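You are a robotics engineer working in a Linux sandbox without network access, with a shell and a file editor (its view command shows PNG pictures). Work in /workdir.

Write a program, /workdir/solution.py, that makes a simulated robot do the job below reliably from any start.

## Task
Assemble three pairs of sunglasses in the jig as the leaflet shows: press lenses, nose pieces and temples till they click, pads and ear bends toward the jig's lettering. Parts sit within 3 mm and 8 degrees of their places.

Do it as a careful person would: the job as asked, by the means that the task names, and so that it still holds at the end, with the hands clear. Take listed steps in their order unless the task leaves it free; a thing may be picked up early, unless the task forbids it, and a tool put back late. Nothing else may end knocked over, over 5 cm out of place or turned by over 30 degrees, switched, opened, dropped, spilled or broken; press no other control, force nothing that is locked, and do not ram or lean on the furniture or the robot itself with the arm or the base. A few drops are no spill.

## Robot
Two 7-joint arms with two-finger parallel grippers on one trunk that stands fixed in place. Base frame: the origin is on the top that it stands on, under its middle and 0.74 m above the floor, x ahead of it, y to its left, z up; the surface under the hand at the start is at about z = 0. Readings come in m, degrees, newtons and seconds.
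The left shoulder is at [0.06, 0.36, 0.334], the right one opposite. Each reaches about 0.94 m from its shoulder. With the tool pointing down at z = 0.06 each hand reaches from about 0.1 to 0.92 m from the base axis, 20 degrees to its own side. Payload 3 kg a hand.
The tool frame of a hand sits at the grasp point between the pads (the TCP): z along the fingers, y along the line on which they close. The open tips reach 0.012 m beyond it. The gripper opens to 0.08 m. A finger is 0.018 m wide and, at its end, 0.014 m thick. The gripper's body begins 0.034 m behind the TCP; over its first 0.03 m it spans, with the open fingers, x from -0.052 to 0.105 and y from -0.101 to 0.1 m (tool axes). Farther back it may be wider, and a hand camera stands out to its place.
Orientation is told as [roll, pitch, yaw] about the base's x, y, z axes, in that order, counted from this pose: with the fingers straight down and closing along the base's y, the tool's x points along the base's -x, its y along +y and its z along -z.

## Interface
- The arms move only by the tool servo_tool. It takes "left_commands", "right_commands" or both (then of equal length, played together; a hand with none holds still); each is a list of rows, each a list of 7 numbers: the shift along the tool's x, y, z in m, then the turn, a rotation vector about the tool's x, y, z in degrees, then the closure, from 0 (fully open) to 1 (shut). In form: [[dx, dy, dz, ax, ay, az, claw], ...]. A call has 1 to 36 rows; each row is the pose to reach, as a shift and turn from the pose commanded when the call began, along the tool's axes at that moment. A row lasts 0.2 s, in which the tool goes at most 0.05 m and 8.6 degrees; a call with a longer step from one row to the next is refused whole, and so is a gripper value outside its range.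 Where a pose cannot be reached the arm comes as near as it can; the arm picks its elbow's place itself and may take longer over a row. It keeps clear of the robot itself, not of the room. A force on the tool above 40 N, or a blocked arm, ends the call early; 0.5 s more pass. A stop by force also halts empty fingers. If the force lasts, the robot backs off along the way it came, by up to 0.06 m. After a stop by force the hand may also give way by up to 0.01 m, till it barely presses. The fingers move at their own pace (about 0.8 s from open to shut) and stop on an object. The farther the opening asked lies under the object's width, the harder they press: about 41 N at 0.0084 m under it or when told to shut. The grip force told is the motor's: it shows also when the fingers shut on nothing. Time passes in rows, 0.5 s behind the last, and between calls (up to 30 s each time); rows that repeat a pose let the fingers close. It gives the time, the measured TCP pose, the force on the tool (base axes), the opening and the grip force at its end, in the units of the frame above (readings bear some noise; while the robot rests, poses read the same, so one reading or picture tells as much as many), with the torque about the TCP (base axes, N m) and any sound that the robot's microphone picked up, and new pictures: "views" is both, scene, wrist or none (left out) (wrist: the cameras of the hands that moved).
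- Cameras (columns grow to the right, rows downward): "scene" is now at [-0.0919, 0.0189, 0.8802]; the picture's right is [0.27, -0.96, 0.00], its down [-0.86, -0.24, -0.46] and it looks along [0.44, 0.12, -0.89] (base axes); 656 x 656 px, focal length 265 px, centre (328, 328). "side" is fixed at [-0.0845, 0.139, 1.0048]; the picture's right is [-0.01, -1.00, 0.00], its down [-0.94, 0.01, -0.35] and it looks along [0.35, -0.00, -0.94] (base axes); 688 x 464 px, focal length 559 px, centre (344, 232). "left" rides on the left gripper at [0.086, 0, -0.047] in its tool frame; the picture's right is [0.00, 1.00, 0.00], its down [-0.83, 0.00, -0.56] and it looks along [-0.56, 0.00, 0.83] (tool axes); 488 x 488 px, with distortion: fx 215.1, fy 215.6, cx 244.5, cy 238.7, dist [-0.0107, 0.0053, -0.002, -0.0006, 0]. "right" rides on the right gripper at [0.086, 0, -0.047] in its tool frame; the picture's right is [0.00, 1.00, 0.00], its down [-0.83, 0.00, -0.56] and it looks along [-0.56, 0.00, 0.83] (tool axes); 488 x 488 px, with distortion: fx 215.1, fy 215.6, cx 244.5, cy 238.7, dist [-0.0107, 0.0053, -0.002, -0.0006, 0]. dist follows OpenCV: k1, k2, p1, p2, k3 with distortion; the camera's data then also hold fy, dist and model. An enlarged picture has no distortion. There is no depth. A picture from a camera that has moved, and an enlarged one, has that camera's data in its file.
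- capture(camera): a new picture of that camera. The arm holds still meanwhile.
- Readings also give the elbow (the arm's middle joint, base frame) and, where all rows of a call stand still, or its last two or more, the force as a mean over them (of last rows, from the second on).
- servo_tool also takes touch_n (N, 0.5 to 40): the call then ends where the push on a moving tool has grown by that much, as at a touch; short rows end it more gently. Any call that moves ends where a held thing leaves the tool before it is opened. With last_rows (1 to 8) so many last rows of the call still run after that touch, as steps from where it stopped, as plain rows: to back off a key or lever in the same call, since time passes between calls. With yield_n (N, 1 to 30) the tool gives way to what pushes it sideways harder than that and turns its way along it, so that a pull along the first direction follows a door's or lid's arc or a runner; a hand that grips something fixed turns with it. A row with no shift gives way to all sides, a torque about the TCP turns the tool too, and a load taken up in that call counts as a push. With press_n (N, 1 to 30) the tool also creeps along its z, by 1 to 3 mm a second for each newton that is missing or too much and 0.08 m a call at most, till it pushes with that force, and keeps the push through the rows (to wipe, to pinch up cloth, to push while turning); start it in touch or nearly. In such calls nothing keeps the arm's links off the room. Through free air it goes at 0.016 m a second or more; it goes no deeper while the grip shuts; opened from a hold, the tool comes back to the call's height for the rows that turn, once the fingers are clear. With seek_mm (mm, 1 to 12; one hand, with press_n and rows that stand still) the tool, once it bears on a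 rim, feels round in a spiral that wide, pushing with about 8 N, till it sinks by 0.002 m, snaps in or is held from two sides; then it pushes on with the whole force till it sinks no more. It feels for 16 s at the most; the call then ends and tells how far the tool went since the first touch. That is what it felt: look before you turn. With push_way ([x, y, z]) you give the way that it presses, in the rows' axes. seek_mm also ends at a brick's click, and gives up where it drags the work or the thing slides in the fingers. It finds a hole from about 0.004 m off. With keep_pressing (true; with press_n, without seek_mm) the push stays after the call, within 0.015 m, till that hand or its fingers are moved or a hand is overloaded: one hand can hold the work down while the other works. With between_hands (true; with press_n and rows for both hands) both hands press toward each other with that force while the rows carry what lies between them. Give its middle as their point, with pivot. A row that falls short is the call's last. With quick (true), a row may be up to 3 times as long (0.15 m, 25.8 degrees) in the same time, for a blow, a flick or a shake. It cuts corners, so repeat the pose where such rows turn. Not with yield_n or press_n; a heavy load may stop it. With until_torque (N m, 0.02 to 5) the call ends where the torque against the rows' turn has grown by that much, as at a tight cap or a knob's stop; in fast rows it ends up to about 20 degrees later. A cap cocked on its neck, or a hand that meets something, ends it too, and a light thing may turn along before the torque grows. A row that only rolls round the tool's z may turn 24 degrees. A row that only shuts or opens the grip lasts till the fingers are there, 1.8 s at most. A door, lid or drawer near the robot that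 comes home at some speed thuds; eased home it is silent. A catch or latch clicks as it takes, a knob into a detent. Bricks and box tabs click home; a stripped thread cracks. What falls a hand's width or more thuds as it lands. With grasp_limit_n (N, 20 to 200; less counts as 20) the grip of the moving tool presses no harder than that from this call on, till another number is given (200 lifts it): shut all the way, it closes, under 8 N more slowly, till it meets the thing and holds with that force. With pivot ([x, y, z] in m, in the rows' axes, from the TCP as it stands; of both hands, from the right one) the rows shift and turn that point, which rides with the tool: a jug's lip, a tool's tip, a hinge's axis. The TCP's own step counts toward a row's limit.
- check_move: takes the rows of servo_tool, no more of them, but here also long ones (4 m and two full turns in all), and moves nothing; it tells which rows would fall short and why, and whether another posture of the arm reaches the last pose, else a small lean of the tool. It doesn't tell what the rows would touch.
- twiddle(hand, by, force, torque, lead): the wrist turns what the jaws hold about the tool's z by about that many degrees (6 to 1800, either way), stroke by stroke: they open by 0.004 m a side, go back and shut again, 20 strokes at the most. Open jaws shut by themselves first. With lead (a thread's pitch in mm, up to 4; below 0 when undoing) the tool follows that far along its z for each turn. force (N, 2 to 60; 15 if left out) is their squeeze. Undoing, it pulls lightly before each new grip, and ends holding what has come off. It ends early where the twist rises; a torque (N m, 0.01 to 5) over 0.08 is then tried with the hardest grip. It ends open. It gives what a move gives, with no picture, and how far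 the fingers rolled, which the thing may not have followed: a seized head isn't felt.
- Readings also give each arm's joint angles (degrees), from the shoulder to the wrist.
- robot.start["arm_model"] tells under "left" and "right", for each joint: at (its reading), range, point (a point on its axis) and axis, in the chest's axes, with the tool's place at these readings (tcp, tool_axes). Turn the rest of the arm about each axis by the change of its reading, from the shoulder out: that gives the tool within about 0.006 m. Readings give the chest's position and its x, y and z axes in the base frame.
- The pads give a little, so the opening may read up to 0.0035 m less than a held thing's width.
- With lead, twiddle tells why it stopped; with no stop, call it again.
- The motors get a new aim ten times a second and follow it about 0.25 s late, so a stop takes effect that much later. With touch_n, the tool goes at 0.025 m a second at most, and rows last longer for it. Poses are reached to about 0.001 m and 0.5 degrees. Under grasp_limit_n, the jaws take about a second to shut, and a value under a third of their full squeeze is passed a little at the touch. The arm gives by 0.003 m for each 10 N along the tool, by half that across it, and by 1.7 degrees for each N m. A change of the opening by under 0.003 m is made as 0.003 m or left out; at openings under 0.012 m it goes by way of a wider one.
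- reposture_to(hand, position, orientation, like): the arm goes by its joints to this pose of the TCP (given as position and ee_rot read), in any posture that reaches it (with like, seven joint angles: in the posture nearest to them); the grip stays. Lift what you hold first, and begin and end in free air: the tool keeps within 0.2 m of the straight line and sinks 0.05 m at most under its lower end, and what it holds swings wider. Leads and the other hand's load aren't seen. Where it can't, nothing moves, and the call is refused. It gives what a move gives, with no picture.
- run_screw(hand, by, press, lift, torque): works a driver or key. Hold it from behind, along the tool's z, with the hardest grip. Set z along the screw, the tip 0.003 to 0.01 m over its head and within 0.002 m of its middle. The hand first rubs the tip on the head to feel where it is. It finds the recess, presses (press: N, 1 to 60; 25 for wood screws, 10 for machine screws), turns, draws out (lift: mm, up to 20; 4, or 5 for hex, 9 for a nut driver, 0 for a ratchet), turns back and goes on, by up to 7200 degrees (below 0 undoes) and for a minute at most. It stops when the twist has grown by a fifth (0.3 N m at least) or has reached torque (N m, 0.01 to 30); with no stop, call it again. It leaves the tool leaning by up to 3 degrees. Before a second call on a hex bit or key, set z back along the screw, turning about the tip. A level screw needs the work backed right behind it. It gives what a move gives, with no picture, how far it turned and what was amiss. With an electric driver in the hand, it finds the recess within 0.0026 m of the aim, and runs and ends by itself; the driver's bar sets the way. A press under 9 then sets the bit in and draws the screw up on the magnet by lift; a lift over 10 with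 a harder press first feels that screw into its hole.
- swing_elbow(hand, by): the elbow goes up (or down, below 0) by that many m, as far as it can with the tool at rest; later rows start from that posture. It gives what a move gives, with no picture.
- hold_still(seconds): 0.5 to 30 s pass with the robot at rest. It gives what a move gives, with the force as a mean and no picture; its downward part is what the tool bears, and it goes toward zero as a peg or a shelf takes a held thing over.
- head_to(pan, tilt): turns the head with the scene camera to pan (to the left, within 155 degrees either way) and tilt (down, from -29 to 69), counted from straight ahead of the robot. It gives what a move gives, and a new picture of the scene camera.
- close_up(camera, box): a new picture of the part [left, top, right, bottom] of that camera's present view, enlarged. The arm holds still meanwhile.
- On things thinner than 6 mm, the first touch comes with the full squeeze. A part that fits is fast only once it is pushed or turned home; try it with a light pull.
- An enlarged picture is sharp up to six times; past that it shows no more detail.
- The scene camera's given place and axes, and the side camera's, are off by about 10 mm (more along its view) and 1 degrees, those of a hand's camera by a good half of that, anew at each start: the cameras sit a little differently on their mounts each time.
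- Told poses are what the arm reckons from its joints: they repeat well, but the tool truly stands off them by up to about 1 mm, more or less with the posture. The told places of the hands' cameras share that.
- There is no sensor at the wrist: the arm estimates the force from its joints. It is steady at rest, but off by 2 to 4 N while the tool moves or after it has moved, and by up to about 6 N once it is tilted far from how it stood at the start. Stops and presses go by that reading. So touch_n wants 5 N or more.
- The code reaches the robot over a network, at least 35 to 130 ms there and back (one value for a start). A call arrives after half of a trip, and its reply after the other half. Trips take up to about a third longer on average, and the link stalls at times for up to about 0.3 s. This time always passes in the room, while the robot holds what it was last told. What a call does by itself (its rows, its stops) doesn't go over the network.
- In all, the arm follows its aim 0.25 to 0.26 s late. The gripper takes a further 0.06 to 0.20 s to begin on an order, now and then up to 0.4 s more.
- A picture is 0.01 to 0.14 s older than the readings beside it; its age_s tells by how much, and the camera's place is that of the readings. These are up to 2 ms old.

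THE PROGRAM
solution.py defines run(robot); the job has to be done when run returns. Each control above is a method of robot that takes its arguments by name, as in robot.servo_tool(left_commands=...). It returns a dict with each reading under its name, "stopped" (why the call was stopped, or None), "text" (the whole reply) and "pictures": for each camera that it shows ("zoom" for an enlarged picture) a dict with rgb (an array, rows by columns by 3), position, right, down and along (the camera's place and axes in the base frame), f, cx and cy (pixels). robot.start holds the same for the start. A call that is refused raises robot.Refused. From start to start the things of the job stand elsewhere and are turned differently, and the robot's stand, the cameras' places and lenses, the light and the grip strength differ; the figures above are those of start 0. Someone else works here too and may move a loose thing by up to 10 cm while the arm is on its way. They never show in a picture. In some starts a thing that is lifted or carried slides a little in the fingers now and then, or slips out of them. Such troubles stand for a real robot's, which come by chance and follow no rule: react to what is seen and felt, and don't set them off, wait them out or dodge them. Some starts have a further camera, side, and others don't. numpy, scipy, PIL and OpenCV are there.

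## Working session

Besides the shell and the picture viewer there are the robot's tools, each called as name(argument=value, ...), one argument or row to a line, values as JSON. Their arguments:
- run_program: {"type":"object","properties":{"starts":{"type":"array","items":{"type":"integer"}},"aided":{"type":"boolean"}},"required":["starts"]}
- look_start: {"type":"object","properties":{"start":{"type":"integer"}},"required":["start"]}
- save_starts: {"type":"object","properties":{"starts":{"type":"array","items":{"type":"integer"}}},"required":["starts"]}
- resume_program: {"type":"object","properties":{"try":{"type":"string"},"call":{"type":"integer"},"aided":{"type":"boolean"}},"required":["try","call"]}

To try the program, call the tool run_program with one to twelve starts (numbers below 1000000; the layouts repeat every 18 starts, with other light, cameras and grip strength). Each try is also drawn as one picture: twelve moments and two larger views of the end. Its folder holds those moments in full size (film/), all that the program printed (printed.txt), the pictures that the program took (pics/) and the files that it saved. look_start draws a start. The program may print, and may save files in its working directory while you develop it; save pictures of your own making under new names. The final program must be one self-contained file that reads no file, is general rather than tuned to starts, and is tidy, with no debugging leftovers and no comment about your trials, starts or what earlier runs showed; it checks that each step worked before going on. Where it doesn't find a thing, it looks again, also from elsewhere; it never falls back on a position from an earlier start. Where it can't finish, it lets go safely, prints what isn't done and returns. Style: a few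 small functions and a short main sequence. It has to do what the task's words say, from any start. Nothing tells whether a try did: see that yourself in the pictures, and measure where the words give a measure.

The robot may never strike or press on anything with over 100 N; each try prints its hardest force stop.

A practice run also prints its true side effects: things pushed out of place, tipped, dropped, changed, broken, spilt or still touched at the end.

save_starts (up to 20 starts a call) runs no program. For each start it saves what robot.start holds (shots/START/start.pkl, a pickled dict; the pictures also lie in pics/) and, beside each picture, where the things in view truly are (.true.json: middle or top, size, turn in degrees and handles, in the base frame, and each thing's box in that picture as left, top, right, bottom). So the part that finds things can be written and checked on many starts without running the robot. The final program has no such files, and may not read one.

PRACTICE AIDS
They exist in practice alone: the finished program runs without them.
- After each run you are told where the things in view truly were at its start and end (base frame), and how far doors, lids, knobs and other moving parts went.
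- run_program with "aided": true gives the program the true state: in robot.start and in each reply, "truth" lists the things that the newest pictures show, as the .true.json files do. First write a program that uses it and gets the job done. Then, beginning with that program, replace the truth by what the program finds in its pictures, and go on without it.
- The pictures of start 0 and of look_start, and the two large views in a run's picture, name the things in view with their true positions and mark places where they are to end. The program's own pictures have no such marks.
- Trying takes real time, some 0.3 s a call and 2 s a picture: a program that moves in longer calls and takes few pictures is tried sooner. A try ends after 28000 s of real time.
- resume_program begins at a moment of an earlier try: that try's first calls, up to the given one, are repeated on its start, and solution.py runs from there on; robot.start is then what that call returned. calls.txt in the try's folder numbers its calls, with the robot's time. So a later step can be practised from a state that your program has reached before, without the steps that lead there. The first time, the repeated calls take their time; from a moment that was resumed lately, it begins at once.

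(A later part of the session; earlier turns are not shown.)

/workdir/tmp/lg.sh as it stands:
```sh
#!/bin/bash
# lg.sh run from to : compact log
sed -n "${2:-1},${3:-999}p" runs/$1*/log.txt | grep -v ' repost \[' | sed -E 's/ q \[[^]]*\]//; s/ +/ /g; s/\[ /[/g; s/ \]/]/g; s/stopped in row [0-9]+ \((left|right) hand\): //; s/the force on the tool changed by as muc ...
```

```bash
cd /workdir && cat src/60_plan.py src/70_cell.py
```

```text
# ---------------------------------------------------------------- planning

Stop = namedtuple('Stop', 'arm pose hover joints')
CORNERS = np.indices((2, 2, 2)).reshape(3, -1).T


def clearance(poses, boxes, obstacles, cap=15):
    """For each pose of some boxes, their distance from the table and from obstacle points, up to a cap."""
    room = np.full(len(poses), float(cap))
    for low, high in boxes:
        corners = apply(poses, low + CORNERS * (high - low)).reshape(len(poses), 8, 3)
        room = np.minimum(room, corners[:, :, 2].min(1))
        near = obstacles
        for axis in (2, 1, 0):
            near = near[(near[:, axis] > corners[..., axis].min() - cap) & (near[:, axis] < corners[..., axis].max() + cap)]
        if len(near):
            beyond = np.abs(apply(shift(*-(low + high) / 2) @ inv(poses), near)) - (high - low) / 2
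            room = np.minimum(room, (norm(np.maximum(beyond, 0), axis=2) + np.minimum(beyond.max(2), 0)).min(1))
    return room


class Room:
    """The free room round one arm, among obstacle points."""

    def __init__(self, arm, obstacles):
        self.arm, self.points = arm, obstacles
        self.tall = KDTree(obstacles[(obstacles[:, 2] > 35) & (norm(obstacles[:, :2] - arm.base, axis=1) > 95)])

    def around_arm(self, joints):
        """For each row of joint angles, the distance of the elbow, forearm and wrist from everything."""
        bones = self.arm.chain.bones(joints)
        return np.minimum(bones[:, :, 2] - 40, self.tall.query(bones, distance_upper_bound=80)[0]).min(1) - 58

    def along(self, path):
        """For each row of joint angles, the distances of the hand with its load and of the arm from everything."""
        pieces = np.array_split(self.arm.chain.forward(path)[0], len(path) // 10 + 1)
        hand = np.concatenate([clearance(poses, self.arm.boxes(), self.points) for poses in pieces])
        return np.c_[hand, self.around_arm(path)]

    def posture(self, pose, hover, joints_before):
        """The cheapest (cost, Stop) that lets the arm go straight between a hover pose and a pose."""
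        chain = self.arm.chain
        high = chain.postures(hover) if norm(place(pose) - chain.points[0]) < 1000 else []
        if not len(high):
            return None
        low, usable = chain.solve(pose, high)
        room = self.around_arm(np.vstack([high, low])).reshape(2, -1).min(0)
        usable &= (np.abs(high - low).max(1) < 40) & (room > 0) & (np.abs(low[:, 2]) < 45)
        costs = (chain.strain(high) + chain.strain(low)) / 2 + np.abs(high - joints_before).max(1) / 300
        costs = np.where(usable, costs + np.maximum(0, 1 - room / 20), np.inf)
        return (costs.min(), Stop(self.arm, pose, hover, high[costs.argmin()])) if usable.any() else None

    def approach(self, pose, hand, load, joints_before):
        """The cheapest (cost, Stop) for coming straight down to a pose with the boxes of a hand and its load."""
        points = self.points[norm(self.points[:, :2] - place(pose)[:2], axis=1) < 240]
        snugness = clearance(pose[None], hand, points, 4)[0]
        if snugness < .2:
            return None
        line = frame(np.outer(np.arange(8, 210, 8), UP)) @ pose
        overhead = points[points[:, 2] > max(35, place(pose)[2] - 20)]
        room = np.minimum(clearance(line, hand, points), clearance(line, load, overhead))
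        free = (np.minimum.accumulate(room) > .2) & (np.minimum(room, clearance(line, load, points)) > 12)
        heights = np.nonzero(free[4:])[0] + 4
        offer = self.posture(pose, line[heights[0]], joints_before) if len(heights) else None
        return offer and (offer[0] + heights[0] / 15 + max(0, 2 - snugness) / 2, offer[1])


def cheapest(options, price, enough=4):
    """Prices (estimate, option) pairs, the most hopeful first. Returns the best (cost, result), or None."""
    offers = []
    for estimate, option in sorted(options, key=first):
        if offers and (len(offers) >= enough or estimate >= min(offers, key=first)[0]):
            break
        if offer := price(*option):
            offers.append((estimate + offer[0], offer[1]))
    return min(offers, key=first, default=None)


def reach_estimate(arm, pose):
    """A rough cost of a tool pose, from its lean, its distances from the shoulders and the failures near it."""
    own, other = (norm(place(pose)[:2] - arm.base * (1, side)) for side in (1, -1))
    failures = sum(norm(place(pose) - place(old)) < 30 and norm(pose[:3, :3] - old[:3, :3]) < .4 for old in arm.failures)
    awkward = max(0, 330 - own) / 50 + max(0, own - 680) / 80 + max(0, 300 - other) / 100
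    return angle(-pose[:3, 2], UP) / 25 + awkward + 3 * failures


def waypoints(route, step):
    """The postures along a route after its first, at most a step apart in each joint but the last."""
    counts = np.ceil(np.abs(np.diff(route, axis=0) * ([1] * 6 + [.6])).max(1) / step + 1e-9).astype(int)
    return np.vstack([np.linspace(a, b, count + 1)[1:] for a, b, count in zip(route, route[1:], counts)])


def stepping_stones(arm, goal):
    """Yields postures to go by on the way to a goal, the plainest first."""
    def lifted(joints, height):
        pose = arm.chain.forward(joints[None])[0][0]
        return arm.chain.solve(shift(z=max(0, height - pose[2, 3])) @ pose, joints[None], 8)[0][0]

    for height in (100, 160, 230, 320, 420):
        yield from (lifted(joints, height) for joints in (arm.joints, goal, (arm.joints + goal) / 2))
    for _ in range(300):
        blend = rng.dirichlet((.5, .5, .2)) @ (arm.joints, goal, arm.parked) + rng.normal(size=7) * rng.uniform(3, 25)
        yield lifted(np.clip(blend, arm.chain.low, arm.chain.high), rng.uniform(50, 400))


def find_route(room, goal, plain=True):
    """A list of postures that leads clear of everything from the arm's present one to a goal, or None."""
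    def clear(a, b):
        return all((room.along(waypoints([a, b], step)) > need).all() for step in (8, 1.5))

    start = room.arm.joints
    need = np.minimum(room.along(np.array([start, goal])).min(0) - 3, 10)
    if plain and clear(start, goal):
        return [start, goal]
    trees = [[start]], [[goal]]
    for stone in islice(stepping_stones(room.arm, goal), 0 if plain else 15, None):
        nearest = [sorted(tree, key=lambda path: norm(path[-1] - stone) + 40 * len(path))[:3] for tree in trees]
        links = [next((path + [stone] for path in paths if clear(path[-1], stone)), None) for paths in nearest]
        if all(links):
            return links[0] + links[1][-2::-1]
        for tree, link in zip(trees, links):
            tree += [link] if link else []
    return None


def travel(stop, room):
    """Takes the arm to the stop's hover pose by a way that is clear of the obstacles."""
    for plain in (True, False, False):
        route = find_route(room, stop.joints, plain)
        if route and all(stop.arm.swing(joints) for joints in waypoints(route, 45)[:-1]):
            if stop.arm.swing(stop.joints, stop.hover):
                return
    stop.arm.failures.append(stop.pose)
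    raise Mishap(f'the {stop.arm.name} arm found no way')


# ---------------------------------------------------------------- looking about

POLE = Shape(solid(lathe(-20, 0, [(75, 0), (75, 900)]))).cloud(15)
SPOTS = [(x, y, 14) for y in range(-375, 376, 150) for x in (-200, -50, 100)]
SPOTS += [(250, y, 14) for y in (375, 225, -225, -375)] + [(x, 510, 14) for x in (-200, -50, 100, 250)]
SPOTS += [(-330, y, 14) for y in range(-375, 511, 150)]


class Cell:
    """The two arms, and what is known of the things before them. One arm works while the other is parked."""

    def __init__(self, robot):
        self.arms = [Arm(robot, name) for name in ('left', 'right')]
        self.arm, self.jig, self.leaflet, self.fixtures = None, None, None, np.zeros((0, 3))
        self.parts = []

    def room(self, arm, passed=None):
        clouds = [part.cloud() for part in self.parts if part not in (passed, arm.held)]
        return Room(arm, np.vstack([self.fixtures, POLE, *clouds, arm.foot, self.other(arm).foot, self.other(arm).body()]))

    def other(self, arm):
        return self.arms[arm is self.arms[0]]

    def blockers(self, passed=None):
        """The tall things that may hide something, as (shape, pose) pairs."""
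        temples = [(part.kind.shape, part.pose) for part in self.parts
                   if part.stands() and part not in (passed, self.arm.held)]
        return [(LEAFLET, self.jig @ self.leaflet), (HOLDERS, self.jig), *temples]

    def park(self, arm):
        travel(Stop(arm, arm.parking, arm.parking, arm.parked), self.room(arm))

    def go(self, stop):
        if self.arm and stop.arm is not self.arm:
            self.park(self.arm)
        self.arm = stop.arm
        travel(stop, self.room(stop.arm))

    def switch_cost(self, arm):
        return 0 if arm is self.arm else 1.5

    def viewpoint(self, point, radius, distance, slant=0, heading=None, unlike=(), arms=None, turning=150):
        """A stop from which a camera sees a ball: at about a slant and a heading, and unlike some pictures."""
        options, room = [], cache(self.room)
        for arm, yaw, pitch, aside in product(arms or self.arms, yaws(45), (-15, 0, 17, 34), (0, -17, -34)):
            attitude = yaw @ turn('y', pitch) @ DOWN
            camera = attitude @ arm.camera @ arm.mount
            sight = (camera @ turn('x', -aside))[:3, 2]
            pose = frame(point - distance * sight - place(camera)) @ attitude
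            if abs(aside) + np.degrees(np.arctan(radius / distance)) < 47:
                cost = sum(8 * np.exp(-(angle(sight, point - place(other.camera)) / 25) ** 2) for other in unlike)
                cost += abs(angle(-sight, UP) - slant) / 20 + norm(twist(inv(arm.pose) @ pose)[3:]) / turning
                cost += 0 if heading is None else angle(sight * (1, 1, 0), heading) / 30 - 4 * sight[2]
                options.append((cost + reach_estimate(arm, pose) + self.switch_cost(arm), (arm, pose)))

        def price(arm, pose):
            clear = clearance(pose[None], arm.boxes(), room(arm).points, 30)[0] > 25
            return clear and room(arm).posture(pose, pose, arm.joints)

        if offer := cheapest(options, price):
            return offer[1]
        raise Mishap('no camera can be brought to a place')

    def look(self, point, radius, distance, passed=None, **wishes):
        """Brings a camera to a ball and takes a picture of it. A view that cannot be reached gives way to another."""
        try:
            self.go(self.viewpoint(point, radius, distance, **wishes))
        except Mishap:
            self.go(self.viewpoint(point, radius, distance, **wishes))
        return self.arm.snap(point, radius, self.blockers(passed))

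    def glance(self, point, radius, line):
        """A picture of a ball along a level line, taken by the idle arm while the working one stays."""
        arm = self.other(self.arm)
        heading = line * np.sign(line[:2] @ (point[:2] - arm.base))
        try:
            travel(self.viewpoint(point, radius, 340, 50, heading, arms=[arm]), self.room(arm))
            return arm.snap(point, radius, [*self.blockers(), self.arm.outline()])
        finally:
            self.park(arm)

    def set_jig(self, pose):
        self.jig = pose
        cloud = np.vstack([STATION.cloud(3), HOLDERS.cloud(3), SURROUNDINGS.cloud(15), apply(self.leaflet, LEAFLET.cloud(6))])
        self.fixtures = apply(pose, cloud[cloud[:, 2] > 1])

    def find_station(self):
        """Finds the jig with its trays, and the leaflet behind it, in views from high up."""
        pictures, found = [], []
        for y in (100, -100, 300, -300):
            point = np.array([430, y, 10])
            self.go(self.viewpoint(point, 500, 550))
            pictures.append(self.arm.snap())
            for pose in matches(STATION, (0, 9), yaws(4), pictures[-1], point, 350, 4)[:3]:
                pose = fit(STATION, pose, pictures[-1:], (6, 6, 6, 1, 1, 2, 6), 2)
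                found.append((support(STATION, pose, pictures[-1], 2), pose))
            mark, pose = max(found, key=first)
            if mark > .45 and y < 0:
                break
        if mark < .3:
            raise Mishap('the jig was not found')
        sheets = [fit(SHEET, pose @ shift(160, y), pictures, (10, 20, 1, .3, .3, 3, 0), 2.5, np.eye(4)) for y in (-40, 0, 40)]
        sheet = max(sheets, key=lambda sheet: sum(support(SHEET, sheet, picture, 2.5) for picture in pictures))
        self.leaflet = level(inv(pose) @ sheet, 0)
        self.set_jig(level(pose, 0))
        self.parts = [Part(TEMPLE['cream'], self.jig @ slot, 0) for slot in RACK]

    def calibrate(self, arm):
        """Finds how a hand's camera truly sits, from views of the jig and of the fingers."""
        pictures, views, greys = [], [], []
        while len(views) < 6 and len(pictures) < 9:
            pictures.append(self.look(place(self.jig), 175, 290, slant=30, unlike=pictures, arms=[arm]))
            pose = fit(JIG, self.jig, pictures[-1:], (8, 8, 8, 1, 1, 1, 4), .8)
            pose = polish(JIG, pose, pictures[-1:], (10, 10, 10, 3, 3, 3, 0), .55)
            if support(JIG, pose, pictures[-1], .55) > .5:
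                views.append((pictures[-1].camera, pose))
                greys.append(np.median(skin_colours(NESTS, pose, pictures[-1]), 0))
        if len(views) < 4:
            raise Mishap(f'the {arm.name} camera does not show the jig')
        mount, _ = solve_mount(self.jig, views, [])
        arm.jaws(30)
        picture, fingers = arm.snap(place(arm.pose), 30), Shape(*finger_solids(30))
        picture.camera, picture.blockers = inv(arm.pose) @ picture.camera, []
        pose = fit(fingers, picture.camera @ inv(picture.camera @ mount), [picture], (1, 1, 1, 1, 1, 1, 0), .2)
        pose = polish(fingers, pose, [picture], (5, 5, 5, 2, 2, 2, 0), .15)
        arm.mount, jig = solve_mount(self.jig, views, [(picture.camera, pose)])
        arm.grey = np.median(greys, 0)
        arm.jaws(80)
        self.set_jig(jig)

    def read_rack(self):
        """Tells which temples stand in the rack."""
        middle, pictures = apply(self.jig, HOLDERS.middle + (0, 10, 60))[0], []
        for _ in range(2):
            pictures.append(self.look(middle, 150, 320, slant=45, unlike=pictures))
            pictures[-1].blockers = pictures[-1].blockers[:3]
        self.parts = [part for part in self.parts if part.seat or not part.stands()]
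        for slot in RACK:
            pose = fit(TEMPLE['cream'].shape, self.jig @ slot, pictures, (.4, .4, .3, .7, .7, .7, 0), .6, np.eye(4))
            part = max((Part(kind, pose, merit(kind, pose, pictures)) for kind in TEMPLE.values()), key=lambda part: part.merit)
            if part.merit > part.kind.sure:
                self.parts.append(part)

    def is_known(self, found, passed=None):
        return any(part.kind is found.kind and part is not passed and norm(part.middle() - found.middle()) < 10
                   for part in self.parts)

    def inspect(self, part):
        """Measures a lying part from two sides. Tells whether it was there."""
        kind, middle, pictures = part.kind, part.middle(), []
        for _ in range(2):
            pictures.append(self.look(middle, kind.shape.radius + 22, 170 + kind.shape.radius, part,
                                      slant=15, unlike=pictures, turning=40 if pictures else 150))
        found = sightings(kind, pictures, middle, 20, 1, [part.pose])
        found = [new for new in found if new.merit > kind.sure and not self.is_known(new, part)]
        if found:
            part.pose, part.merit = found[0].pose, found[0].merit
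        return bool(found)

    def missing(self):
        return [kind for kind in KINDS if sum(part.kind is kind for part in self.parts) < kind.count]

    def scan(self, spot):
        """Looks for the missing parts round a spot, and more closely at those that are unclear or tilted."""
        picture = self.look(spot, 165, 380)
        for kind in self.missing():
            doubted = []
            for part in sightings(kind, [picture], spot, 80, kind.count):
                fresh = all(norm(part.middle() - middle) > 15 for middle in doubted) and not self.is_known(part)
                if fresh and part.merit > .6 * kind.sure and kind in self.missing():
                    doubted.append(part.middle())
                    if part.merit > 1.4 * kind.sure and abs(part.pose[2, 2]) > .95 or self.inspect(part):
                        self.parts.append(part)

    def search(self, near=None):
        """Looks over the table, from near a point on, until all parts are known."""
        if set(self.missing()) & set(TEMPLE.values()):
            self.read_rack()
        spots = apply(self.jig, SPOTS)
        for spot in spots if near is None else spots[np.argsort(norm(spots - near, axis=1))]:
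            if self.missing() and spot[0] > 0:
                with suppress(Mishap):
                    self.scan(spot)

    def prepare(self):
        for arm in self.arms:
            arm.rise(450)
        for arm in self.arms:
            self.park(arm)
        self.find_station()
        for arm in sorted(self.arms, key=self.switch_cost):
            self.calibrate(arm)
        self.search()
```

```bash
cd /workdir && cat src/80_job.py; cat dev/hooks.py; cat tmp/p1.py
```

```text
# ---------------------------------------------------------------- taking and placing

Plan = namedtuple('Plan', 'twin grip goal source target')
ABOVE = shift(z=5)


def approach_with(room, pose, kind, grip, joints_before):
    return room.approach(pose, hand_boxes(grip.width, grip.opening), load_box(kind, grip), joints_before)


def leaning(kind, pose, grip, lean):
    """A pose tipped about the line on which the jaws close, with its lowest point as high as before."""
    tipped = pose @ grip.pose @ turn('y', lean) @ inv(grip.pose)
    return shift(z=apply(pose, kind.cloud)[:, 2].min() - apply(tipped, kind.cloud)[:, 2].min()) @ tipped


def plan_move(cell, part, goals, leans=(0,), rough=False):
    """The best way to carry a part to one of some (cost, pose) goals, or None."""
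    kind, room = part.kind, cache(lambda arm: cell.room(arm, part))

    def price_target(source, twin, grip, goal):
        offer = approach_with(room(source.arm), ABOVE @ goal @ grip.pose, kind, grip, source.joints)
        return offer and (offer[0], Plan(twin, grip, goal, source, offer[1]))

    def price(arm, twin, grip):
        offer = approach_with(room(arm), part.pose @ twin @ grip.pose, kind, grip, arm.joints)
        if not offer or clearance(grip.pose[None], hand_boxes(0, 0)[:5], kind.cloud)[0] < 0:
            return None
        ends = [(cost + abs(lean) / 8, leaning(kind, goal, grip, lean)) for (cost, goal), lean in product(goals, leans)]
        best = cheapest([(cost + reach_estimate(arm, goal @ grip.pose), (offer[1], twin, grip, goal))
                         for cost, goal in ends if (goal @ grip.pose)[2, 2] < -.55], price_target, 2)
        return best and (offer[0] + best[0] - hope(arm, grip), best[1])

    def hope(arm, grip):
        return min(cost + reach_estimate(arm, goal @ grip.pose) for cost, goal in goals[:3])

    options = []
    for twin, grip in [*product(kind.twins, kind.grips), *product([np.eye(4)], part.rough_grips() if rough else [])]:
        start = part.pose @ twin @ grip.pose
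        if start[2, 2] < -.55 and abs(start[2, 1]) < .6:
            options += [(grip.cost + cell.switch_cost(arm) + reach_estimate(arm, start) + hope(arm, grip), (arm, twin, grip))
                        for arm in cell.arms]
    best = cheapest(options, price, 6)


def take(cell, part, plan):
    """Grips a part and lifts it."""
    arm, kind, grip = plan.source.arm, part.kind, plan.grip
    cell.go(plan.source)
    arm.jaws(grip.opening)
    picture = arm.snap(part.middle(), kind.shape.radius + 15, cell.blockers(part))
    pose = fit(kind.shape, part.pose, [picture], (1, 1, .5, .5, .5, 1.5, 0), max(kind.grain, .35))
    if merit(kind, pose, [picture]) < .5 * kind.sure or norm(apply(pose, kind.shape.middle) - part.middle()) > 3.5:
        raise Gone(part, 'is no longer where it was')
    goal = pose @ plan.twin @ grip.pose
    if arm.lower(goal) < kind.slack:
        arm.jaws(0, grasp_limit_n=kind.force)
    if not -(12 if grip.rough else 2.5) < arm.width - grip.width < 2.5:
        arm.failures.append(goal)
        let_go(arm, grip.opening, plan.source)
        raise Mishap(f'the fingers missed a {kind.name}')
    x, _, z = place(inv(goal) @ arm.pose)
    arm.held, arm.grip = part, grip._replace(pose=grip.pose @ shift(x, 0, z), width=arm.width)
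    arm.origin = plan.source._replace(pose=arm.pose), pose @ plan.twin
    arm.rise(plan.source.hover[2, 3])


def let_go(arm, opening, stop):
    arm.held = None
    arm.jaws(opening)
    arm.rise(stop.hover[2, 3])


def sight(picture, shape, pose, spread=.7):
    """The pose of a thing at rest as one picture shows it, or the known pose where the picture is unclear."""
    spreads = np.array((1, 1, .4, .2, .2, .4, 0)) * spread
    seen = fit(shape, pose, [picture], spreads, .5)
    return seen if support(shape, seen, picture, .5) > .35 else pose


def side_picture(cell, shape, pose):
    """The idle arm's view of a held temple from the side, made to agree with the pose of the shape below it."""
    foot = cell.arm.held.pose
    picture = cell.glance(place(foot) - 15 * UP, 90, foot[:3, 1])
    picture.camera = pose @ inv(sight(picture, shape, pose, 1.5)) @ picture.camera
    return picture


def measure_hold(arm, others=()):
    """Finds how the held part lies in the fingers."""
    part, kind = arm.held, arm.held.kind
    pictures = [arm.snap(part.middle(), kind.shape.radius + 8), *others]
    poses = [fit(kind.shape, part.pose, pictures, spread, kind.grain / 1.5, arm.grip.pose)
             for spread in ((1, .5, .5, .4, 1.5, 1, 0), (3, .5, 3, 1.5, 8, 2, 0))]
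    marks = [merit(kind, pose, pictures) for pose in poses]
    part.pose = poses[int(marks[1] > 1.15 * marks[0])]
    arm.grip = arm.grip._replace(pose=inv(part.pose) @ arm.pose)


def hover_over(cell, shape, pose, offset):
    """Brings the held part over a place on a shape and measures both there. Returns the stop and that place."""
    arm, kind, goal = cell.arm, cell.arm.held.kind, pose @ offset
    for _ in range(3):
        offer = approach_with(cell.room(arm), ABOVE @ goal @ arm.grip.pose, kind, arm.grip, arm.joints)
        if not offer:
            break
        cell.go(offer[1])
        before = arm.grip.pose
        if shape is not STATION:
            picture = arm.snap(place(pose), shape.radius + 10, [*cell.blockers(), (kind.shape, arm.held.pose)])
            pose = sight(picture, shape, pose)
        if not arm.grip.rough:
            measure_hold(arm, [side_picture(cell, shape, pose)] if arm.held.stands() else [])
        if np.abs(twist(inv(before) @ arm.grip.pose)).max() < 7:
            return offer[1], pose @ offset
    raise Mishap(f'a {kind.name} cannot be put down as it is held')


def set_on(cell, shape, pose, offset, gap):
    """Lowers the held part until it touches within a gap above a place on a shape. Returns the stop and that place."""
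    arm = cell.arm
    for _ in range(3):
        stop, goal = hover_over(cell, shape, pose, offset)
        try:
            if arm.lower(shift(z=-2) @ goal @ arm.grip.pose) < gap + 2:
                return stop, goal
        except Gone as gone:
            if gone.part.pose[2, 3] - goal[2, 3] < gap and not gone.part.stands():
                return stop, goal
            raise
        arm.rise(stop.hover[2, 3])
    arm.failures.append(stop.pose)
    raise Mishap(f'a {arm.held.kind.name} does not go down')


def put_down(cell, goal):
    stop, _ = set_on(cell, STATION, cell.jig, inv(cell.jig) @ goal, 8)
    let_go(cell.arm, cell.arm.grip.opening, stop)


def free_places(cell, part):
    """The best (cost, pose) places at which to leave a part for a while: on the table, or a temple in the rack."""
    points = np.vstack([cell.room(arm, part).points for arm in cell.arms])
    if part.kind in TEMPLE.values():
        taken = [place(other.pose) for other in cell.parts]
        goals = [goal for goal in cell.jig @ RACK if norm(taken - place(goal), axis=1).min() > 15]
    else:
        low, rest = KDTree(points), shift(z=-part.kind.cloud[:, 2].min())
        goals = [cell.jig @ shift(x, y) @ yaw @ rest
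                 for x, y, yaw in product(range(-205, 240, 40), range(-380, 500, 40), yaws(90))]
        goals = [goal for goal in goals if low.query(apply(goal, part.kind.cloud[::5]))[0].min() > 25]
    tall = KDTree(points[(points[:, 2] > 40) & (points[:, 2] < 200), :2])
    costs = [norm(place(goal) - part.middle()) / 300 + max(0, 140 - tall.query(place(goal)[:2])[0]) / 25
             + min(reach_estimate(arm, level(goal, 0) @ DOWN) for arm in cell.arms) for goal in goals]
    return sorted(zip(costs, goals), key=first)[:32]


def set_aside(cell, part):
    """Moves a part to a free place, from where it is easy to take."""
    goals = free_places(cell, part)
    loosely = part.kind not in TEMPLE.values()
    plan = goals and plan_move(cell, part, goals, (0, -25, 25) if loosely else (0,), loosely)
    if not plan:
        raise Mishap(f'a {part.kind.name} cannot be gripped where it lies')
    take(cell, part, plan)
    cell.go(plan.target)
    put_down(cell, plan.goal)


def put_back(cell):
    """Returns the held part to where it was taken from."""
    arm, (stop, pose) = cell.arm, cell.arm.origin
    if arm.held.stands():
        with suppress(Mishap):
            put_down(cell, pose)
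    if arm.held:
        cell.go(stop)
        arm.lower(stop.pose)
        let_go(arm, arm.grip.opening, stop)


def press_home(cell, part, spot):
    """Presses on a part with the shut fingertips, above a spot. Tells whether it clicked."""
    options, room = [], cache(lambda arm: cell.room(arm, part))
    top, present = spot + UP * part.kind.cloud[:, 2].max(), level(cell.arm.aim @ DOWN, 0)
    for arm, yaw, tilt in product(cell.arms, yaws(30), (0, -15, 15, -30, 30)):
        tips = frame(top) @ frame(axes=(present @ yaw)[:3, :3]) @ turn('y', tilt) @ DOWN @ shift(5.5 * np.sign(tilt), 0, -12)
        cost = abs(tilt) / 8 + norm(twist(inv(arm.pose) @ tips)[3:]) / 100 + cell.switch_cost(arm)
        options.append((cost + reach_estimate(arm, tips), (arm, ABOVE @ tips)))
    offer = cheapest(options, lambda arm, pose: room(arm).approach(pose, hand_boxes(0, 0), [], arm.joints))
    if not offer:
        raise Mishap(f'a {part.kind.name} cannot be pressed where it lies')
    stop, arm = offer[1], offer[1].arm
    cell.go(stop)
    arm.jaws(0)
    arm.snapped = False
    if arm.lower(shift(z=-7) @ stop.pose) > 7 or not arm.press():
        arm.failures.append(stop.pose)
    arm.rise(stop.hover[2, 3])
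    return arm.snapped


# ---------------------------------------------------------------- the job

def holder(cell, seat):
    """The shape and the pose of what a seat is on: the jig for a front, and the front for the rest."""
    if seat.kind is FRONT[seat.colour]:
        return JIG, cell.jig
    return FRONT[seat.colour].shape, next(part.pose for part in cell.parts if part.kind is FRONT[seat.colour])


def seat_pose(cell, seat):
    return holder(cell, seat)[1] @ shift(*seat.place)


def loose(cell, kind=None):
    return [part for part in cell.parts if kind in (part.kind, None) and not part.seat]


def in_the_way(cell, part, goal, margin=5):
    """The loose parts that lie on a part or within a margin of where it is to go."""
    here, there = KDTree(part.cloud()[:, :2]), KDTree(apply(goal, part.kind.cloud)[:, :2])

    def covers(points):
        gaps, nearest = here.query(points[:, :2])
        return (gaps < 1.5).any() and np.median((points[:, 2] - part.cloud()[nearest, 2])[gaps < 1.5]) > 0

    return [other for other in loose(cell) if other is not part and not other.stands()
            and (there.query(other.cloud()[:, :2])[0].min() < margin or covers(other.cloud()) and not part.stands())]


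def misfit(part, goal):
    """How far any point of a part is from where it would be at a pose."""
    return min(norm(apply(part.pose @ twin, part.kind.cloud) - apply(goal, part.kind.cloud), axis=1).max()
               for twin in part.kind.twins)


def make_fast(cell, part, seat, goal):
    """Checks a front that lies in its nest, or presses another part that lies on its seat until it clicks."""
    if part.kind in FRONT.values():
        if not cell.inspect(part) or misfit(part, goal) > 3.5:
            raise Mishap(f'the {part.kind.name} does not lie in its nest')
        goal = level(part.pose, seat_pose(cell, seat)[2, 3])
    elif not any(press_home(cell, part, place(goal)) for _ in range(2)):
        raise Mishap(f'a {part.kind.name} did not click')
    part.pose, part.seat = goal, seat


def insert(cell, part, seat):
    """Puts the held part on its seat and makes it fast."""
    arm = cell.arm
    arm.snapped = False
    stop, goal = set_on(cell, *holder(cell, seat), shift(*seat.place), part.kind.gap)
    if part.stands() and not arm.press():
        arm.rise(stop.hover[2, 3])
        raise Mishap(f'a {part.kind.name} did not click')
    let_go(arm, arm.grip.opening, stop)
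    if arm.snapped:
        part.pose, part.seat = goal, seat
    else:
        make_fast(cell, part, seat, goal)


def measure(cell, part):
    if not part.stands() and not cell.inspect(part):
        raise Gone(part, 'is no longer where it was')


def work_on(cell, seat):
    """Fills a seat, or does what has to be done before it can be filled."""
    if not loose(cell, seat.kind):
        return cell.search()
    goal = seat_pose(cell, seat)
    part = min(loose(cell, seat.kind),
               key=lambda part: (misfit(part, goal) > 10, part.tries // 2, len(in_the_way(cell, part, goal))))
    part.tries += 1
    hindrances = in_the_way(cell, part, goal)
    if not hindrances:
        measure(cell, part)
        if misfit(part, goal) < 3.5 and part.tries % 2:
            return make_fast(cell, part, seat, goal)
        if plan := plan_move(cell, part, [(0, goal)]):
            take(cell, part, plan)
            cell.go(plan.target)
            return insert(cell, part, seat)
        hindrances = in_the_way(cell, part, goal, 30) + in_the_way(cell, part, part.pose, 15) * (part.tries > 1)
    if hindrances:
        part = min(hindrances, key=lambda other: other.tries)
        part.tries += 1
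        measure(cell, part)
    set_aside(cell, part)


def recover(cell, mishap):
    """Frees the hand after a mishap, and looks for a part that has gone."""
    cell.arm.rise(cell.arm.pose[2, 3] + 20)
    if cell.arm.held:
        put_back(cell)
    if isinstance(mishap, Gone):
        cell.parts.remove(mishap.part)
        cell.search(mishap.part.middle())


def open_seats(cell, seats):
    return [seat for seat in seats if seat not in [part.seat for part in cell.parts]]


def do_step(cell, seats):
    """Fills the seats of one of the leaflet's steps, those first that nothing is in the way of."""
    tries = Counter()

    def trouble(seat):
        goal = seat_pose(cell, seat)
        return tries[seat] // 3 + min([len(in_the_way(cell, part, goal)) for part in loose(cell, seat.kind)], default=9)

    while open_seats(cell, seats):
        seat = min(open_seats(cell, seats), key=trouble)
        tries[seat] += 1
        if tries[seat] > 9:
            raise Mishap(f'gave up on a {seat.kind.name}')
        try:
            work_on(cell, seat)
        except Mishap as mishap:
            print(f'Trying again: {mishap}.')
            with suppress(Gone):
                recover(cell, mishap)


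def run(robot):
    cell = Cell(robot)
    try:
        cell.prepare()
        for seats in STEPS:
            do_step(cell, seats)
    except Mishap as mishap:
        print(f'Stopped: {mishap}.')
    undone = [f'{seat.kind.name} of the {seat.colour} pair' for seats in STEPS for seat in open_seats(cell, seats)]
    print('Not done: ' + ', '.join(undone) if undone else 'All three pairs are assembled.')
    with suppress(Mishap):
        cell.park(cell.arm)


# ================================================================ DEV HOOKS
import os, pickle, time, traceback, sys
np.set_printoptions(suppress=True, linewidth=200, precision=1)
_G = dict(n=0, t=0, pic=0, truth=None, quiet=0, cell=None)
def say(*a):
    with open('log.txt', 'a') as f: f.write('%4d %5.0f %4.0f ' % (_G['n'], _G['t'], time.process_time()) + ' '.join(str(x) for x in a) + '\n')
def _show(T): return '%s%s' % (place(T).round(1), Rotation.from_matrix(T[:3, :3]).as_euler('xyz', degrees=True).round(1))
def _rel(T):
    c = _G['cell']; return _show(T if c is None or c.jig is None else inv(c.jig) @ T)
class _Proxy:
    def __init__(s, r): s.r, s.start, s.Refused = r, r.start, r.Refused
    def __getattr__(s, name):
        def call(**kw):
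            try: r = getattr(s.r, name)(**kw)
            except s.r.Refused as e:
                _G['n'] += 1; say('   REFUSED', name, str(e)[:200], {k: np.round(v, 3) for k, v in kw.items() if k in ('position', 'like')}); raise
            _G['n'] += 1; _G['t'] = r.get('t', _G['t'])
            if r.get('truth') is not None: _G['truth'] = r['truth']
            if name != 'close_up':
                h = kw.get('hand') or ('left' if 'left_commands' in kw else 'right')
                extra = [l for l in r['text'].split('\n') if l and not l.startswith(('left_', 'right_', 't:', 'chest', 'head', 'truth', 'left joints', 'right joints', 'stopped in', 'stops so'))]
                say('   .', name[:5], h[0], {k: v for k, v in kw.items() if k.endswith('_n') or k.endswith('_mm')} or '', np.array(r[h + '_position']) * 1e3, np.array(r[h + '_ee_rot']).round().astype(int),
                    'F', np.array(r[h + '_contact_force']).round().astype(int), 'w%.1f' % (r[h + '_gripper_width'] * 1e3), 'q%s' % np.array(r[h + '_joint angles']).round().astype(int) if name[0] == 'r' else '',
                    ' | '.join(extra)[:200], ('STOP ' + r['stopped'][-110:]) if r['stopped'] else '')
            return r
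        return call
def _wrap(owner, name, after=None, before=None):
    f = getattr(owner, name) if owner else globals()[name]
    def g(*a, **k):
        if before: before(*a, **k)
        r = f(*a, **k)
        if after: after(r, *a, **k)
        return r
    setattr(owner, name, g) if owner else globals().__setitem__(name, g)
def _snapped(P, arm, *a, **k):
    _G['pic'] += 1; P.id = _G['pic']; os.makedirs('p', exist_ok=True)
    pickle.dump(dict(png=cv2.imencode('.jpg', P.image[:, :, ::-1], [1, 96])[1], camera=P.camera, focal=P.focal, centre=P.centre, grey=P.grey, tool=arm.pose, hand=arm.name,
                     blockers=[(s.triangles, T) for s, T in P.blockers], truth=_G['truth']), open('p/%d.pkl' % P.id, 'wb'))
    say('   pic', P.id, arm.name[0])
def _name(shape):
    return next((k.name for k in KINDS if k.shape is shape), 'JIG' if shape is JIG else 'STATION' if shape is STATION else 'SHEET' if shape is SHEET else 'fingers')
def _fitted(T, shape, guess, pictures, *a, **k):
    with open('fits.pkl', 'ab') as f: pickle.dump((_name(shape), [p.id for p in pictures], guess, T, a), f)
    if not _G['quiet']: say('  fit', _name(shape), [p.id for p in pictures], _rel(T), 'd', twist(inv(guess) @ T), 'sup %.2f' % support(shape, T, pictures[0], .45))
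def _true(part):
    key = part.kind.name.replace(' front', ' sunglass').replace(' temple', ' click')
    T = [t for t in _G['truth'] or [] if key in t['name']]
    if not T: return ''
    t = min(T, key=lambda t: norm(np.array(t['centre']) * 1e3 - part.middle()))
    return 'TRUE d%s tilt %s' % (part.middle() - np.array(t['centre']) * 1e3, t['tilt'])
def _hush(*a, **k): _G['quiet'] += 1
def _sighted(found, kind, pictures, *a, **k):
    _G['quiet'] -= 1
    with open('sight.pkl', 'ab') as f: pickle.dump((kind.name, [p.id for p in pictures], [(p.merit, p.pose) for p in found]), f)
    if found and (found[0].merit > .1 or len(pictures) > 1):
        say('  sight', kind.name, [p.id for p in pictures], ' '.join('%.2f' % p.merit for p in found), _rel(found[0].pose), _true(found[0]))
def _planned(plan, cell, part, *a, **k):
    say(' plan', part.kind.name, plan and '%s cost %.1f open %d pick %s put %s' % (plan.source.arm.name, plan.grip.cost, plan.grip.opening, _rel(plan.source.pose @ DOWN), _rel(plan.target.pose @ DOWN)))
def _state(cell, seat):
    say('WORK', seat.kind.name, seat.colour, seat.place)
    os.makedirs('s', exist_ok=True)
    pickle.dump(dict(jig=cell.jig, leaflet=cell.leaflet, arm=cell.arm and cell.arm.name, arms=[(a.mount, a.grey, a.claw, a.aim, a.joints) for a in cell.arms], pic=_G['pic'], n=_G['n'],
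                     parts=[(p.kind.name, p.pose, p.merit, p.seat and (p.seat.colour, p.seat.place), p.tries) for p in cell.parts]), open('s/%d.pkl' % _G['n'], 'wb'))
_wrap(Arm, 'snap', _snapped); _wrap(None, 'fit', _fitted); _wrap(None, 'sightings', _sighted, _hush); _wrap(None, 'plan_move', _planned); _wrap(None, 'work_on', None, _state)
_wrap(Cell, '__init__', lambda r, c, *a: _G.update(cell=c))
_wrap(Cell, 'calibrate', lambda r, c, arm: say('CALIB', arm.name, twist(arm.mount).round(2).tolist(), _show(c.jig), arm.grey))
_wrap(Cell, 'read_rack', lambda r, c: say('RACK', [(p.kind.name[:3], round(float(p.merit), 2)) for p in c.parts]))
_wrap(Cell, 'search', lambda r, c, *a: say('SEARCHED missing', [k.name for k in c.missing()]))
_wrap(None, 'measure_hold', lambda r, arm, *a: say(' HOLD', arm.held.kind.name, twist(inv(_G['g0']) @ arm.grip.pose)), lambda arm, *a: _G.update(g0=arm.grip.pose))
_wrap(Arm, 'lower', lambda r, arm, goal: arm.held and say(' GAP', arm.held.kind.name, '%.1f' % (r - 2)))
_wrap(None, 'press_home', lambda r, c, part, *a: say(' PRESSED', part.kind.name, r))
_wrap(None, 'insert', lambda r, c, part, seat: say('DONE', part.kind.name, _rel(part.pose)))
_wrap(None, 'set_aside', None, lambda c, part: say(' ASIDE', part.kind.name))
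def print(*a): say('PRINT', *a); a[0].startswith('Trying') or sys.stdout.write(' '.join(map(str, a))[:90] + '\n')
_run = run
def run(robot):
    proxy = _Proxy(robot)
    if os.path.exists('/workdir/tmp/resume.txt'):
        folder, n = open('/workdir/tmp/resume.txt').read().split()
        S = pickle.load(open(f'/workdir/runs/{folder}/s/{n}.pkl', 'rb')); first = pickle.load(open(f'/workdir/runs/{folder}/start.pkl', 'rb'))
        _G.update(n=S['n'], pic=S['pic']); proxy.start = first
        def prepare(c):
            c.leaflet = S['leaflet']; c.set_jig(S['jig']); c.arm = next((a for a in c.arms if a.name == S['arm']), None)
            for a, (a.mount, a.grey, a.claw, a.aim, _) in zip(c.arms, S['arms']): a.read(robot.start)
            for name, pose, m, seat, tries in S['parts']:
                p = Part(next(k for k in KINDS if k.name == name), pose, m); p.tries = tries; c.parts.append(p)
                p.seat = seat and next(s for step in STEPS for s in step if s.kind is p.kind and (s.colour, s.place) == seat)
        Cell.prepare = prepare
    else:
        pickle.dump(dict(robot.start), open('start.pkl', 'wb'))
    try: _run(proxy)
    except Exception:
        say(traceback.format_exc()); sys.stdout.write(traceback.format_exc()[-600:])
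    say('END')
import sys; sys.path.insert(0,'/workdir/dev')
from tools import *
def lean(T): return angle(-T[:3,2],UP)
def fake_take(cell,part,plan):
    global o
    a=plan.source.arm; cell.arm=a
    for b in cell.arms: b.joints,b.pose=b.parked,b.parking
    a.joints=plan.source.joints; a.pose=plan.source.hover; a.held,a.grip,a.width=part,plan.grip,plan.grip.width
    t=time.time(); R=find_route(cell.room(a),plan.target.joints); a.held=None
    a.joints=plan.target.joints; a.pose=a.aim=plan.target.hover; cell.last=part
    o+=' %s%s:%d/%d%s'%(part.kind.name.split()[-1][0],a.name[0].upper(),lean(plan.source.pose),lean(plan.target.pose),'f' if max(abs(plan.source.joints[4]),abs(plan.target.joints[4]))>100 else '')
    if plan.grip.cost>1.4: o+='c%.0f'%plan.grip.cost+'r'*plan.grip.rough
    if not R: o+='NOWAY'
    elif len(R)>4: o+='w%d'%len(R)
def fake_put(cell,goal):
    global o; p=cell.last; o+='(aside %d,%d)'%tuple(place(inv(cell.jig)@goal)[:2]); p.pose=goal if p.kind in TEMPLE.values() else level(goal,-p.kind.cloud[:,2].min())
def fake_insert(cell,part,seat,*a): part.pose,part.seat=seat_pose(cell,seat),seat
sol.take=fake_take; sol.put_down=fake_put; sol.insert=sol.make_fast=fake_insert; sol.measure=lambda c,p:True; Cell.go=lambda s,x:None; sol.recover=lambda c,m:None
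def pr(s):
    global o; o+=' ['+s[14:]+']'
sol.print=pr
def play(c):
    global o; o=''; t=time.time()
    for b in c.arms: b.width=30
    try:
        for seats in STEPS: do_step(c,seats)
    except Mishap as m: o+=' STOP %s'%m
    return '%.0fs'%(time.time()-t)+o
if __name__=='__main__':
  for r in sys.argv[1:]:
    r,_,n=r.partition(':'); ns=sorted(int(f.split('/')[-1][:-4]) for f in glob.glob(rundir(r)+'/s/*.pkl'))
    print(r,play(state(r,int(n) if n else ns[0]))[:700],flush=True)
```

```bash
cd /workdir && cat dev/tools.py dev/ed.py dev/lg.sh build.sh; ls runs | tail -30; ls tmp | head -80
```

```text
import sys; sys.path.insert(0,'/workdir/dev')
import pickle,time,glob,numpy as np,cv2
import sol; from sol import *
import data; from data import mont
np.set_printoptions(suppress=True,linewidth=170,precision=2)
def told(p): 
    u,_,vt=np.linalg.svd(np.array([p['right'],p['down'],p['along']]).T); return frame(np.array(p['position'])*1e3,u@vt)
def pic(l,e=np.eye(4)):
    p=l['pic']; return Picture(p['rgb'],told(p)@e,p['f'],np.array([p['cx'],p['cy']])-.5)
def draw(P,items,sc=1,count=1500):
    im=cv2.resize(P.image,None,fx=sc,fy=sc,interpolation=cv2.INTER_CUBIC if sc>=1 else cv2.INTER_AREA)
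    for it in items:
        shape,pose=it[:2]; col=it[2] if len(it)>2 else (0,255,255)
        pts,_=seen_outline(shape,pose,P,count); q=np.round((P.project(apply(pose,pts))+.5)*sc-.5).astype(int)
        im[q[:,1],q[:,0]]=col
    return im
def show(T): return '%s %s'%(place(T).round(1),Rotation.from_matrix(T[:3,:3]).as_euler('xyz',degrees=True).round(1))
def stations(s,D=None):
    M=pickle.load(open('/workdir/tmp/M.pkl','rb')); D=D or data.load(s); out=[]
    for dy in(-330,-110,110,330):
        ls=[l for l in D if l['tag']==f'tile{dy}']
        if ls:
            P=stitch([pic(l,M[s,ls[0]['hand']][0]) for l in ls]); P.tool=ls[0]['T']; out.append(P)
    return out
def ortho(P,x0,x1,y0,y1,z,res,o=(0,0),step=20):
    gx=np.arange(x1,x0,-res)-res/2; gy=np.arange(y1,y0,-res)-res/2
    X=np.stack([*np.meshgrid(gx+o[0],gy+o[1],indexing='ij'),np.full((len(gx),len(gy)),z)],-1)
    im=cv2.remap(P.image,P.project(X).astype(np.float32),None,cv2.INTER_LINEAR); ov=im.copy()
    if not step: return im
    for x in range(int(np.ceil(x0/step))*step,int(x1)+1,step): t=int((x1-x)/res); cv2.line(ov,(0,t),(9999,t),(0,255,255)); cv2.putText(im,str(x),(0,t-1),0,.35,(255,255,255))
    for y in range(int(np.ceil(y0/step))*step,int(y1)+1,step): t=int((y1-y)/res); cv2.line(ov,(t,0),(t,9999),(0,255,255)); cv2.putText(im,str(y),(t+1,10),0,.35,(255,255,255))
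    return cv2.addWeighted(im,.8,ov,.2,0)
def stitch(tiles):
    """One picture from enlarged parts of the same view."""
    focal = tiles[0].focal
    boxes = [(-.5 - tile.centre, np.array(tile.image.shape[1::-1]) - .5 - tile.centre) for tile in tiles]
    corners = np.array([np.array(pair) * focal / tile.focal for pair, tile in zip(boxes, tiles)])
    centre, size = -corners[:, 0].min(0) - .5, np.ptp(corners, axis=(0, 1)).round().astype(int)
    image = np.zeros((size[1], size[0], 3), np.uint8)
    for tile in tiles:
        scale = focal / tile.focal
        mapping = np.c_[np.eye(2) * scale, centre - tile.centre * scale]
        cv2.warpAffine(tile.image, mapping, tuple(size), image, borderMode=cv2.BORDER_TRANSPARENT)
    return Picture(image, tiles[0].camera, focal, centre, tiles[0].grey, tiles[0].blockers)



# ---- replay of logged runs
class _Rob:
    def __init__(s,start): s.start=start
def rundir(r): return glob.glob(f'/workdir/runs/{r}*')[0] if '/' not in r else r
def state(r,n=None):
    d=rundir(r); ns=sorted(int(f.split('/')[-1][:-4]) for f in glob.glob(d+'/s/*.pkl')); n=max(k for k in ns if n is None or k<=n)
    S=pickle.load(open(f'{d}/s/{n}.pkl','rb')); c=Cell(_Rob(pickle.load(open(d+'/start.pkl','rb')))); c.leaflet=S.get('leaflet',shift(160)); c.set_jig(S['jig'])
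    c.arm=next((a for a in c.arms if a.name==S['arm']),None)
    for a,(a.mount,a.grey,a.claw,a.aim,a.joints) in zip(c.arms,S['arms']): a.pose=a.aim
    for name,pose,m,seat,tries in S['parts']:
        p=Part(KIND[name],pose,m); p.tries=tries; c.parts.append(p)
        p.seat=seat and next(s for step in STEPS for s in step if s.kind is p.kind and (s.colour,s.place)==seat)
    return c
KIND={k.name:k for k in KINDS}
def lpic(r,i):
    D=pickle.load(open(f'{rundir(r)}/p/{i}.pkl','rb')); bl=[]
    for t,T in D['blockers']: s=Shape.__new__(Shape); s.triangles=t; bl.append((s,T))
    P=Picture(np.ascontiguousarray(cv2.imdecode(D['png'],1)[:,:,::-1]),D['camera'],D['focal'],D['centre'],D['grey'],bl); P.tool=D['tool']; P.hand=D['hand']; P.truth=D['truth']; P.id=i; return P
def stream(f):
    out=[]
    try:
        with open(f,'rb') as h:
            while True: out.append(pickle.load(h))
    except (EOFError,FileNotFoundError): return out
def annotated(r,i,sc=1):
    P=lpic(r,i); d=rundir(r); items=[]
    for name,ids,g,T,a in stream(d+'/fits.pkl'):
        if i in ids and (name in KIND or name=='JIG'): items.append((KIND[name].shape if name in KIND else JIG,T))
    S=[(KIND[name].shape,f[0][1]) for name,ids,f in stream(d+'/sight.pkl') if i in ids and f and f[0][0]>.1]
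    if any(i in ids for _,ids,_ in stream(d+'/sight.pkl')): items=S
    return draw(P,items,sc,300)
def sub(f,a,b,n=1):
    import glob
    f=glob.glob(f'/workdir/src/{f}*')[0] if '/' not in f else f
    s=open(f).read(); assert a in s,(f,a); open(f,'w').write(s.replace(a,b,n))
def between(f,a,b,new):
    import glob
    f=glob.glob(f'/workdir/src/{f}*')[0] if '/' not in f else f
    s=open(f).read(); i=s.index(a); j=s.index(b,i+1) if b else len(s); open(f,'w').write(s[:i]+new+s[j:])
#!/bin/bash
# lg.sh RUN FROM TO [all]: the log between two call numbers
awk -v a=$2 -v b=$3 '$1+0>=a && $1+0<=b' /workdir/runs/$1/log.txt | if [ -n "$4" ]; then cat; else grep -v '   \. \|   pic'; fi | cut -c1-5,16-${W:-170} | sed 's/  */ /g'
#!/bin/bash
# build.sh [dev]: joins src/*.py into sol.py (for offline tests) and, with an argument, into solution.py
cd /workdir; cat src/*.py > dev/sol.py
[ "$1" = final ] && cp dev/sol.py solution.py
[ "$1" = dev ] && cat dev/sol.py dev/hooks.py > solution.py
exit 0
017_start12
017_start13
017_start14
017_start15
017_start16
017_start17
017_start9
018_start7
019_start7
020_start3
020_start7
021_start8
022_start18
022_start19
022_start20
022_start23
022_start24
022_start26
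022_start27
022_start29
022_start31
022_start33
022_start34
022_start35
023_start18
023_start20
023_start21
023_start22
023_start23
023_start28
E.pkl
FP.pkl
M.pkl
OV.pkl
R0.pkl
R9.pkl
St0.pkl
St1.pkl
St10.pkl
St11.pkl
St12.pkl
St13.pkl
St14.pkl
St15.pkl
St16.pkl
St17.pkl
St2.pkl
St3.pkl
St4.pkl
St5.pkl
St6.pkl
St7.pkl
St8.pkl
St9.pkl
a.png
b.png
c1.py
c2.py
c3.py
c4.py
c5.py
c6.py
c7.py
c8.py
c9.py
d1.py
d2.py
d3.py
e.py
e7.pkl
e_left2.pkl
h1.py
i.py
jig003.pkl
jig005.pkl
k1.py
k2.py
k3.py
k4.py
l.py
lg.sh
logm.py
mont.py
o1
o2
p1.py
p2.py
p3.py
prep.py
s1.py
side0.png
side1.png
side2.png
sum.py
sum.txt
sum2.py
t.py
t1.py
t2.py
t3.py
t4.py
t5.py
t6.py
t7.py
t8.py
v.py
```

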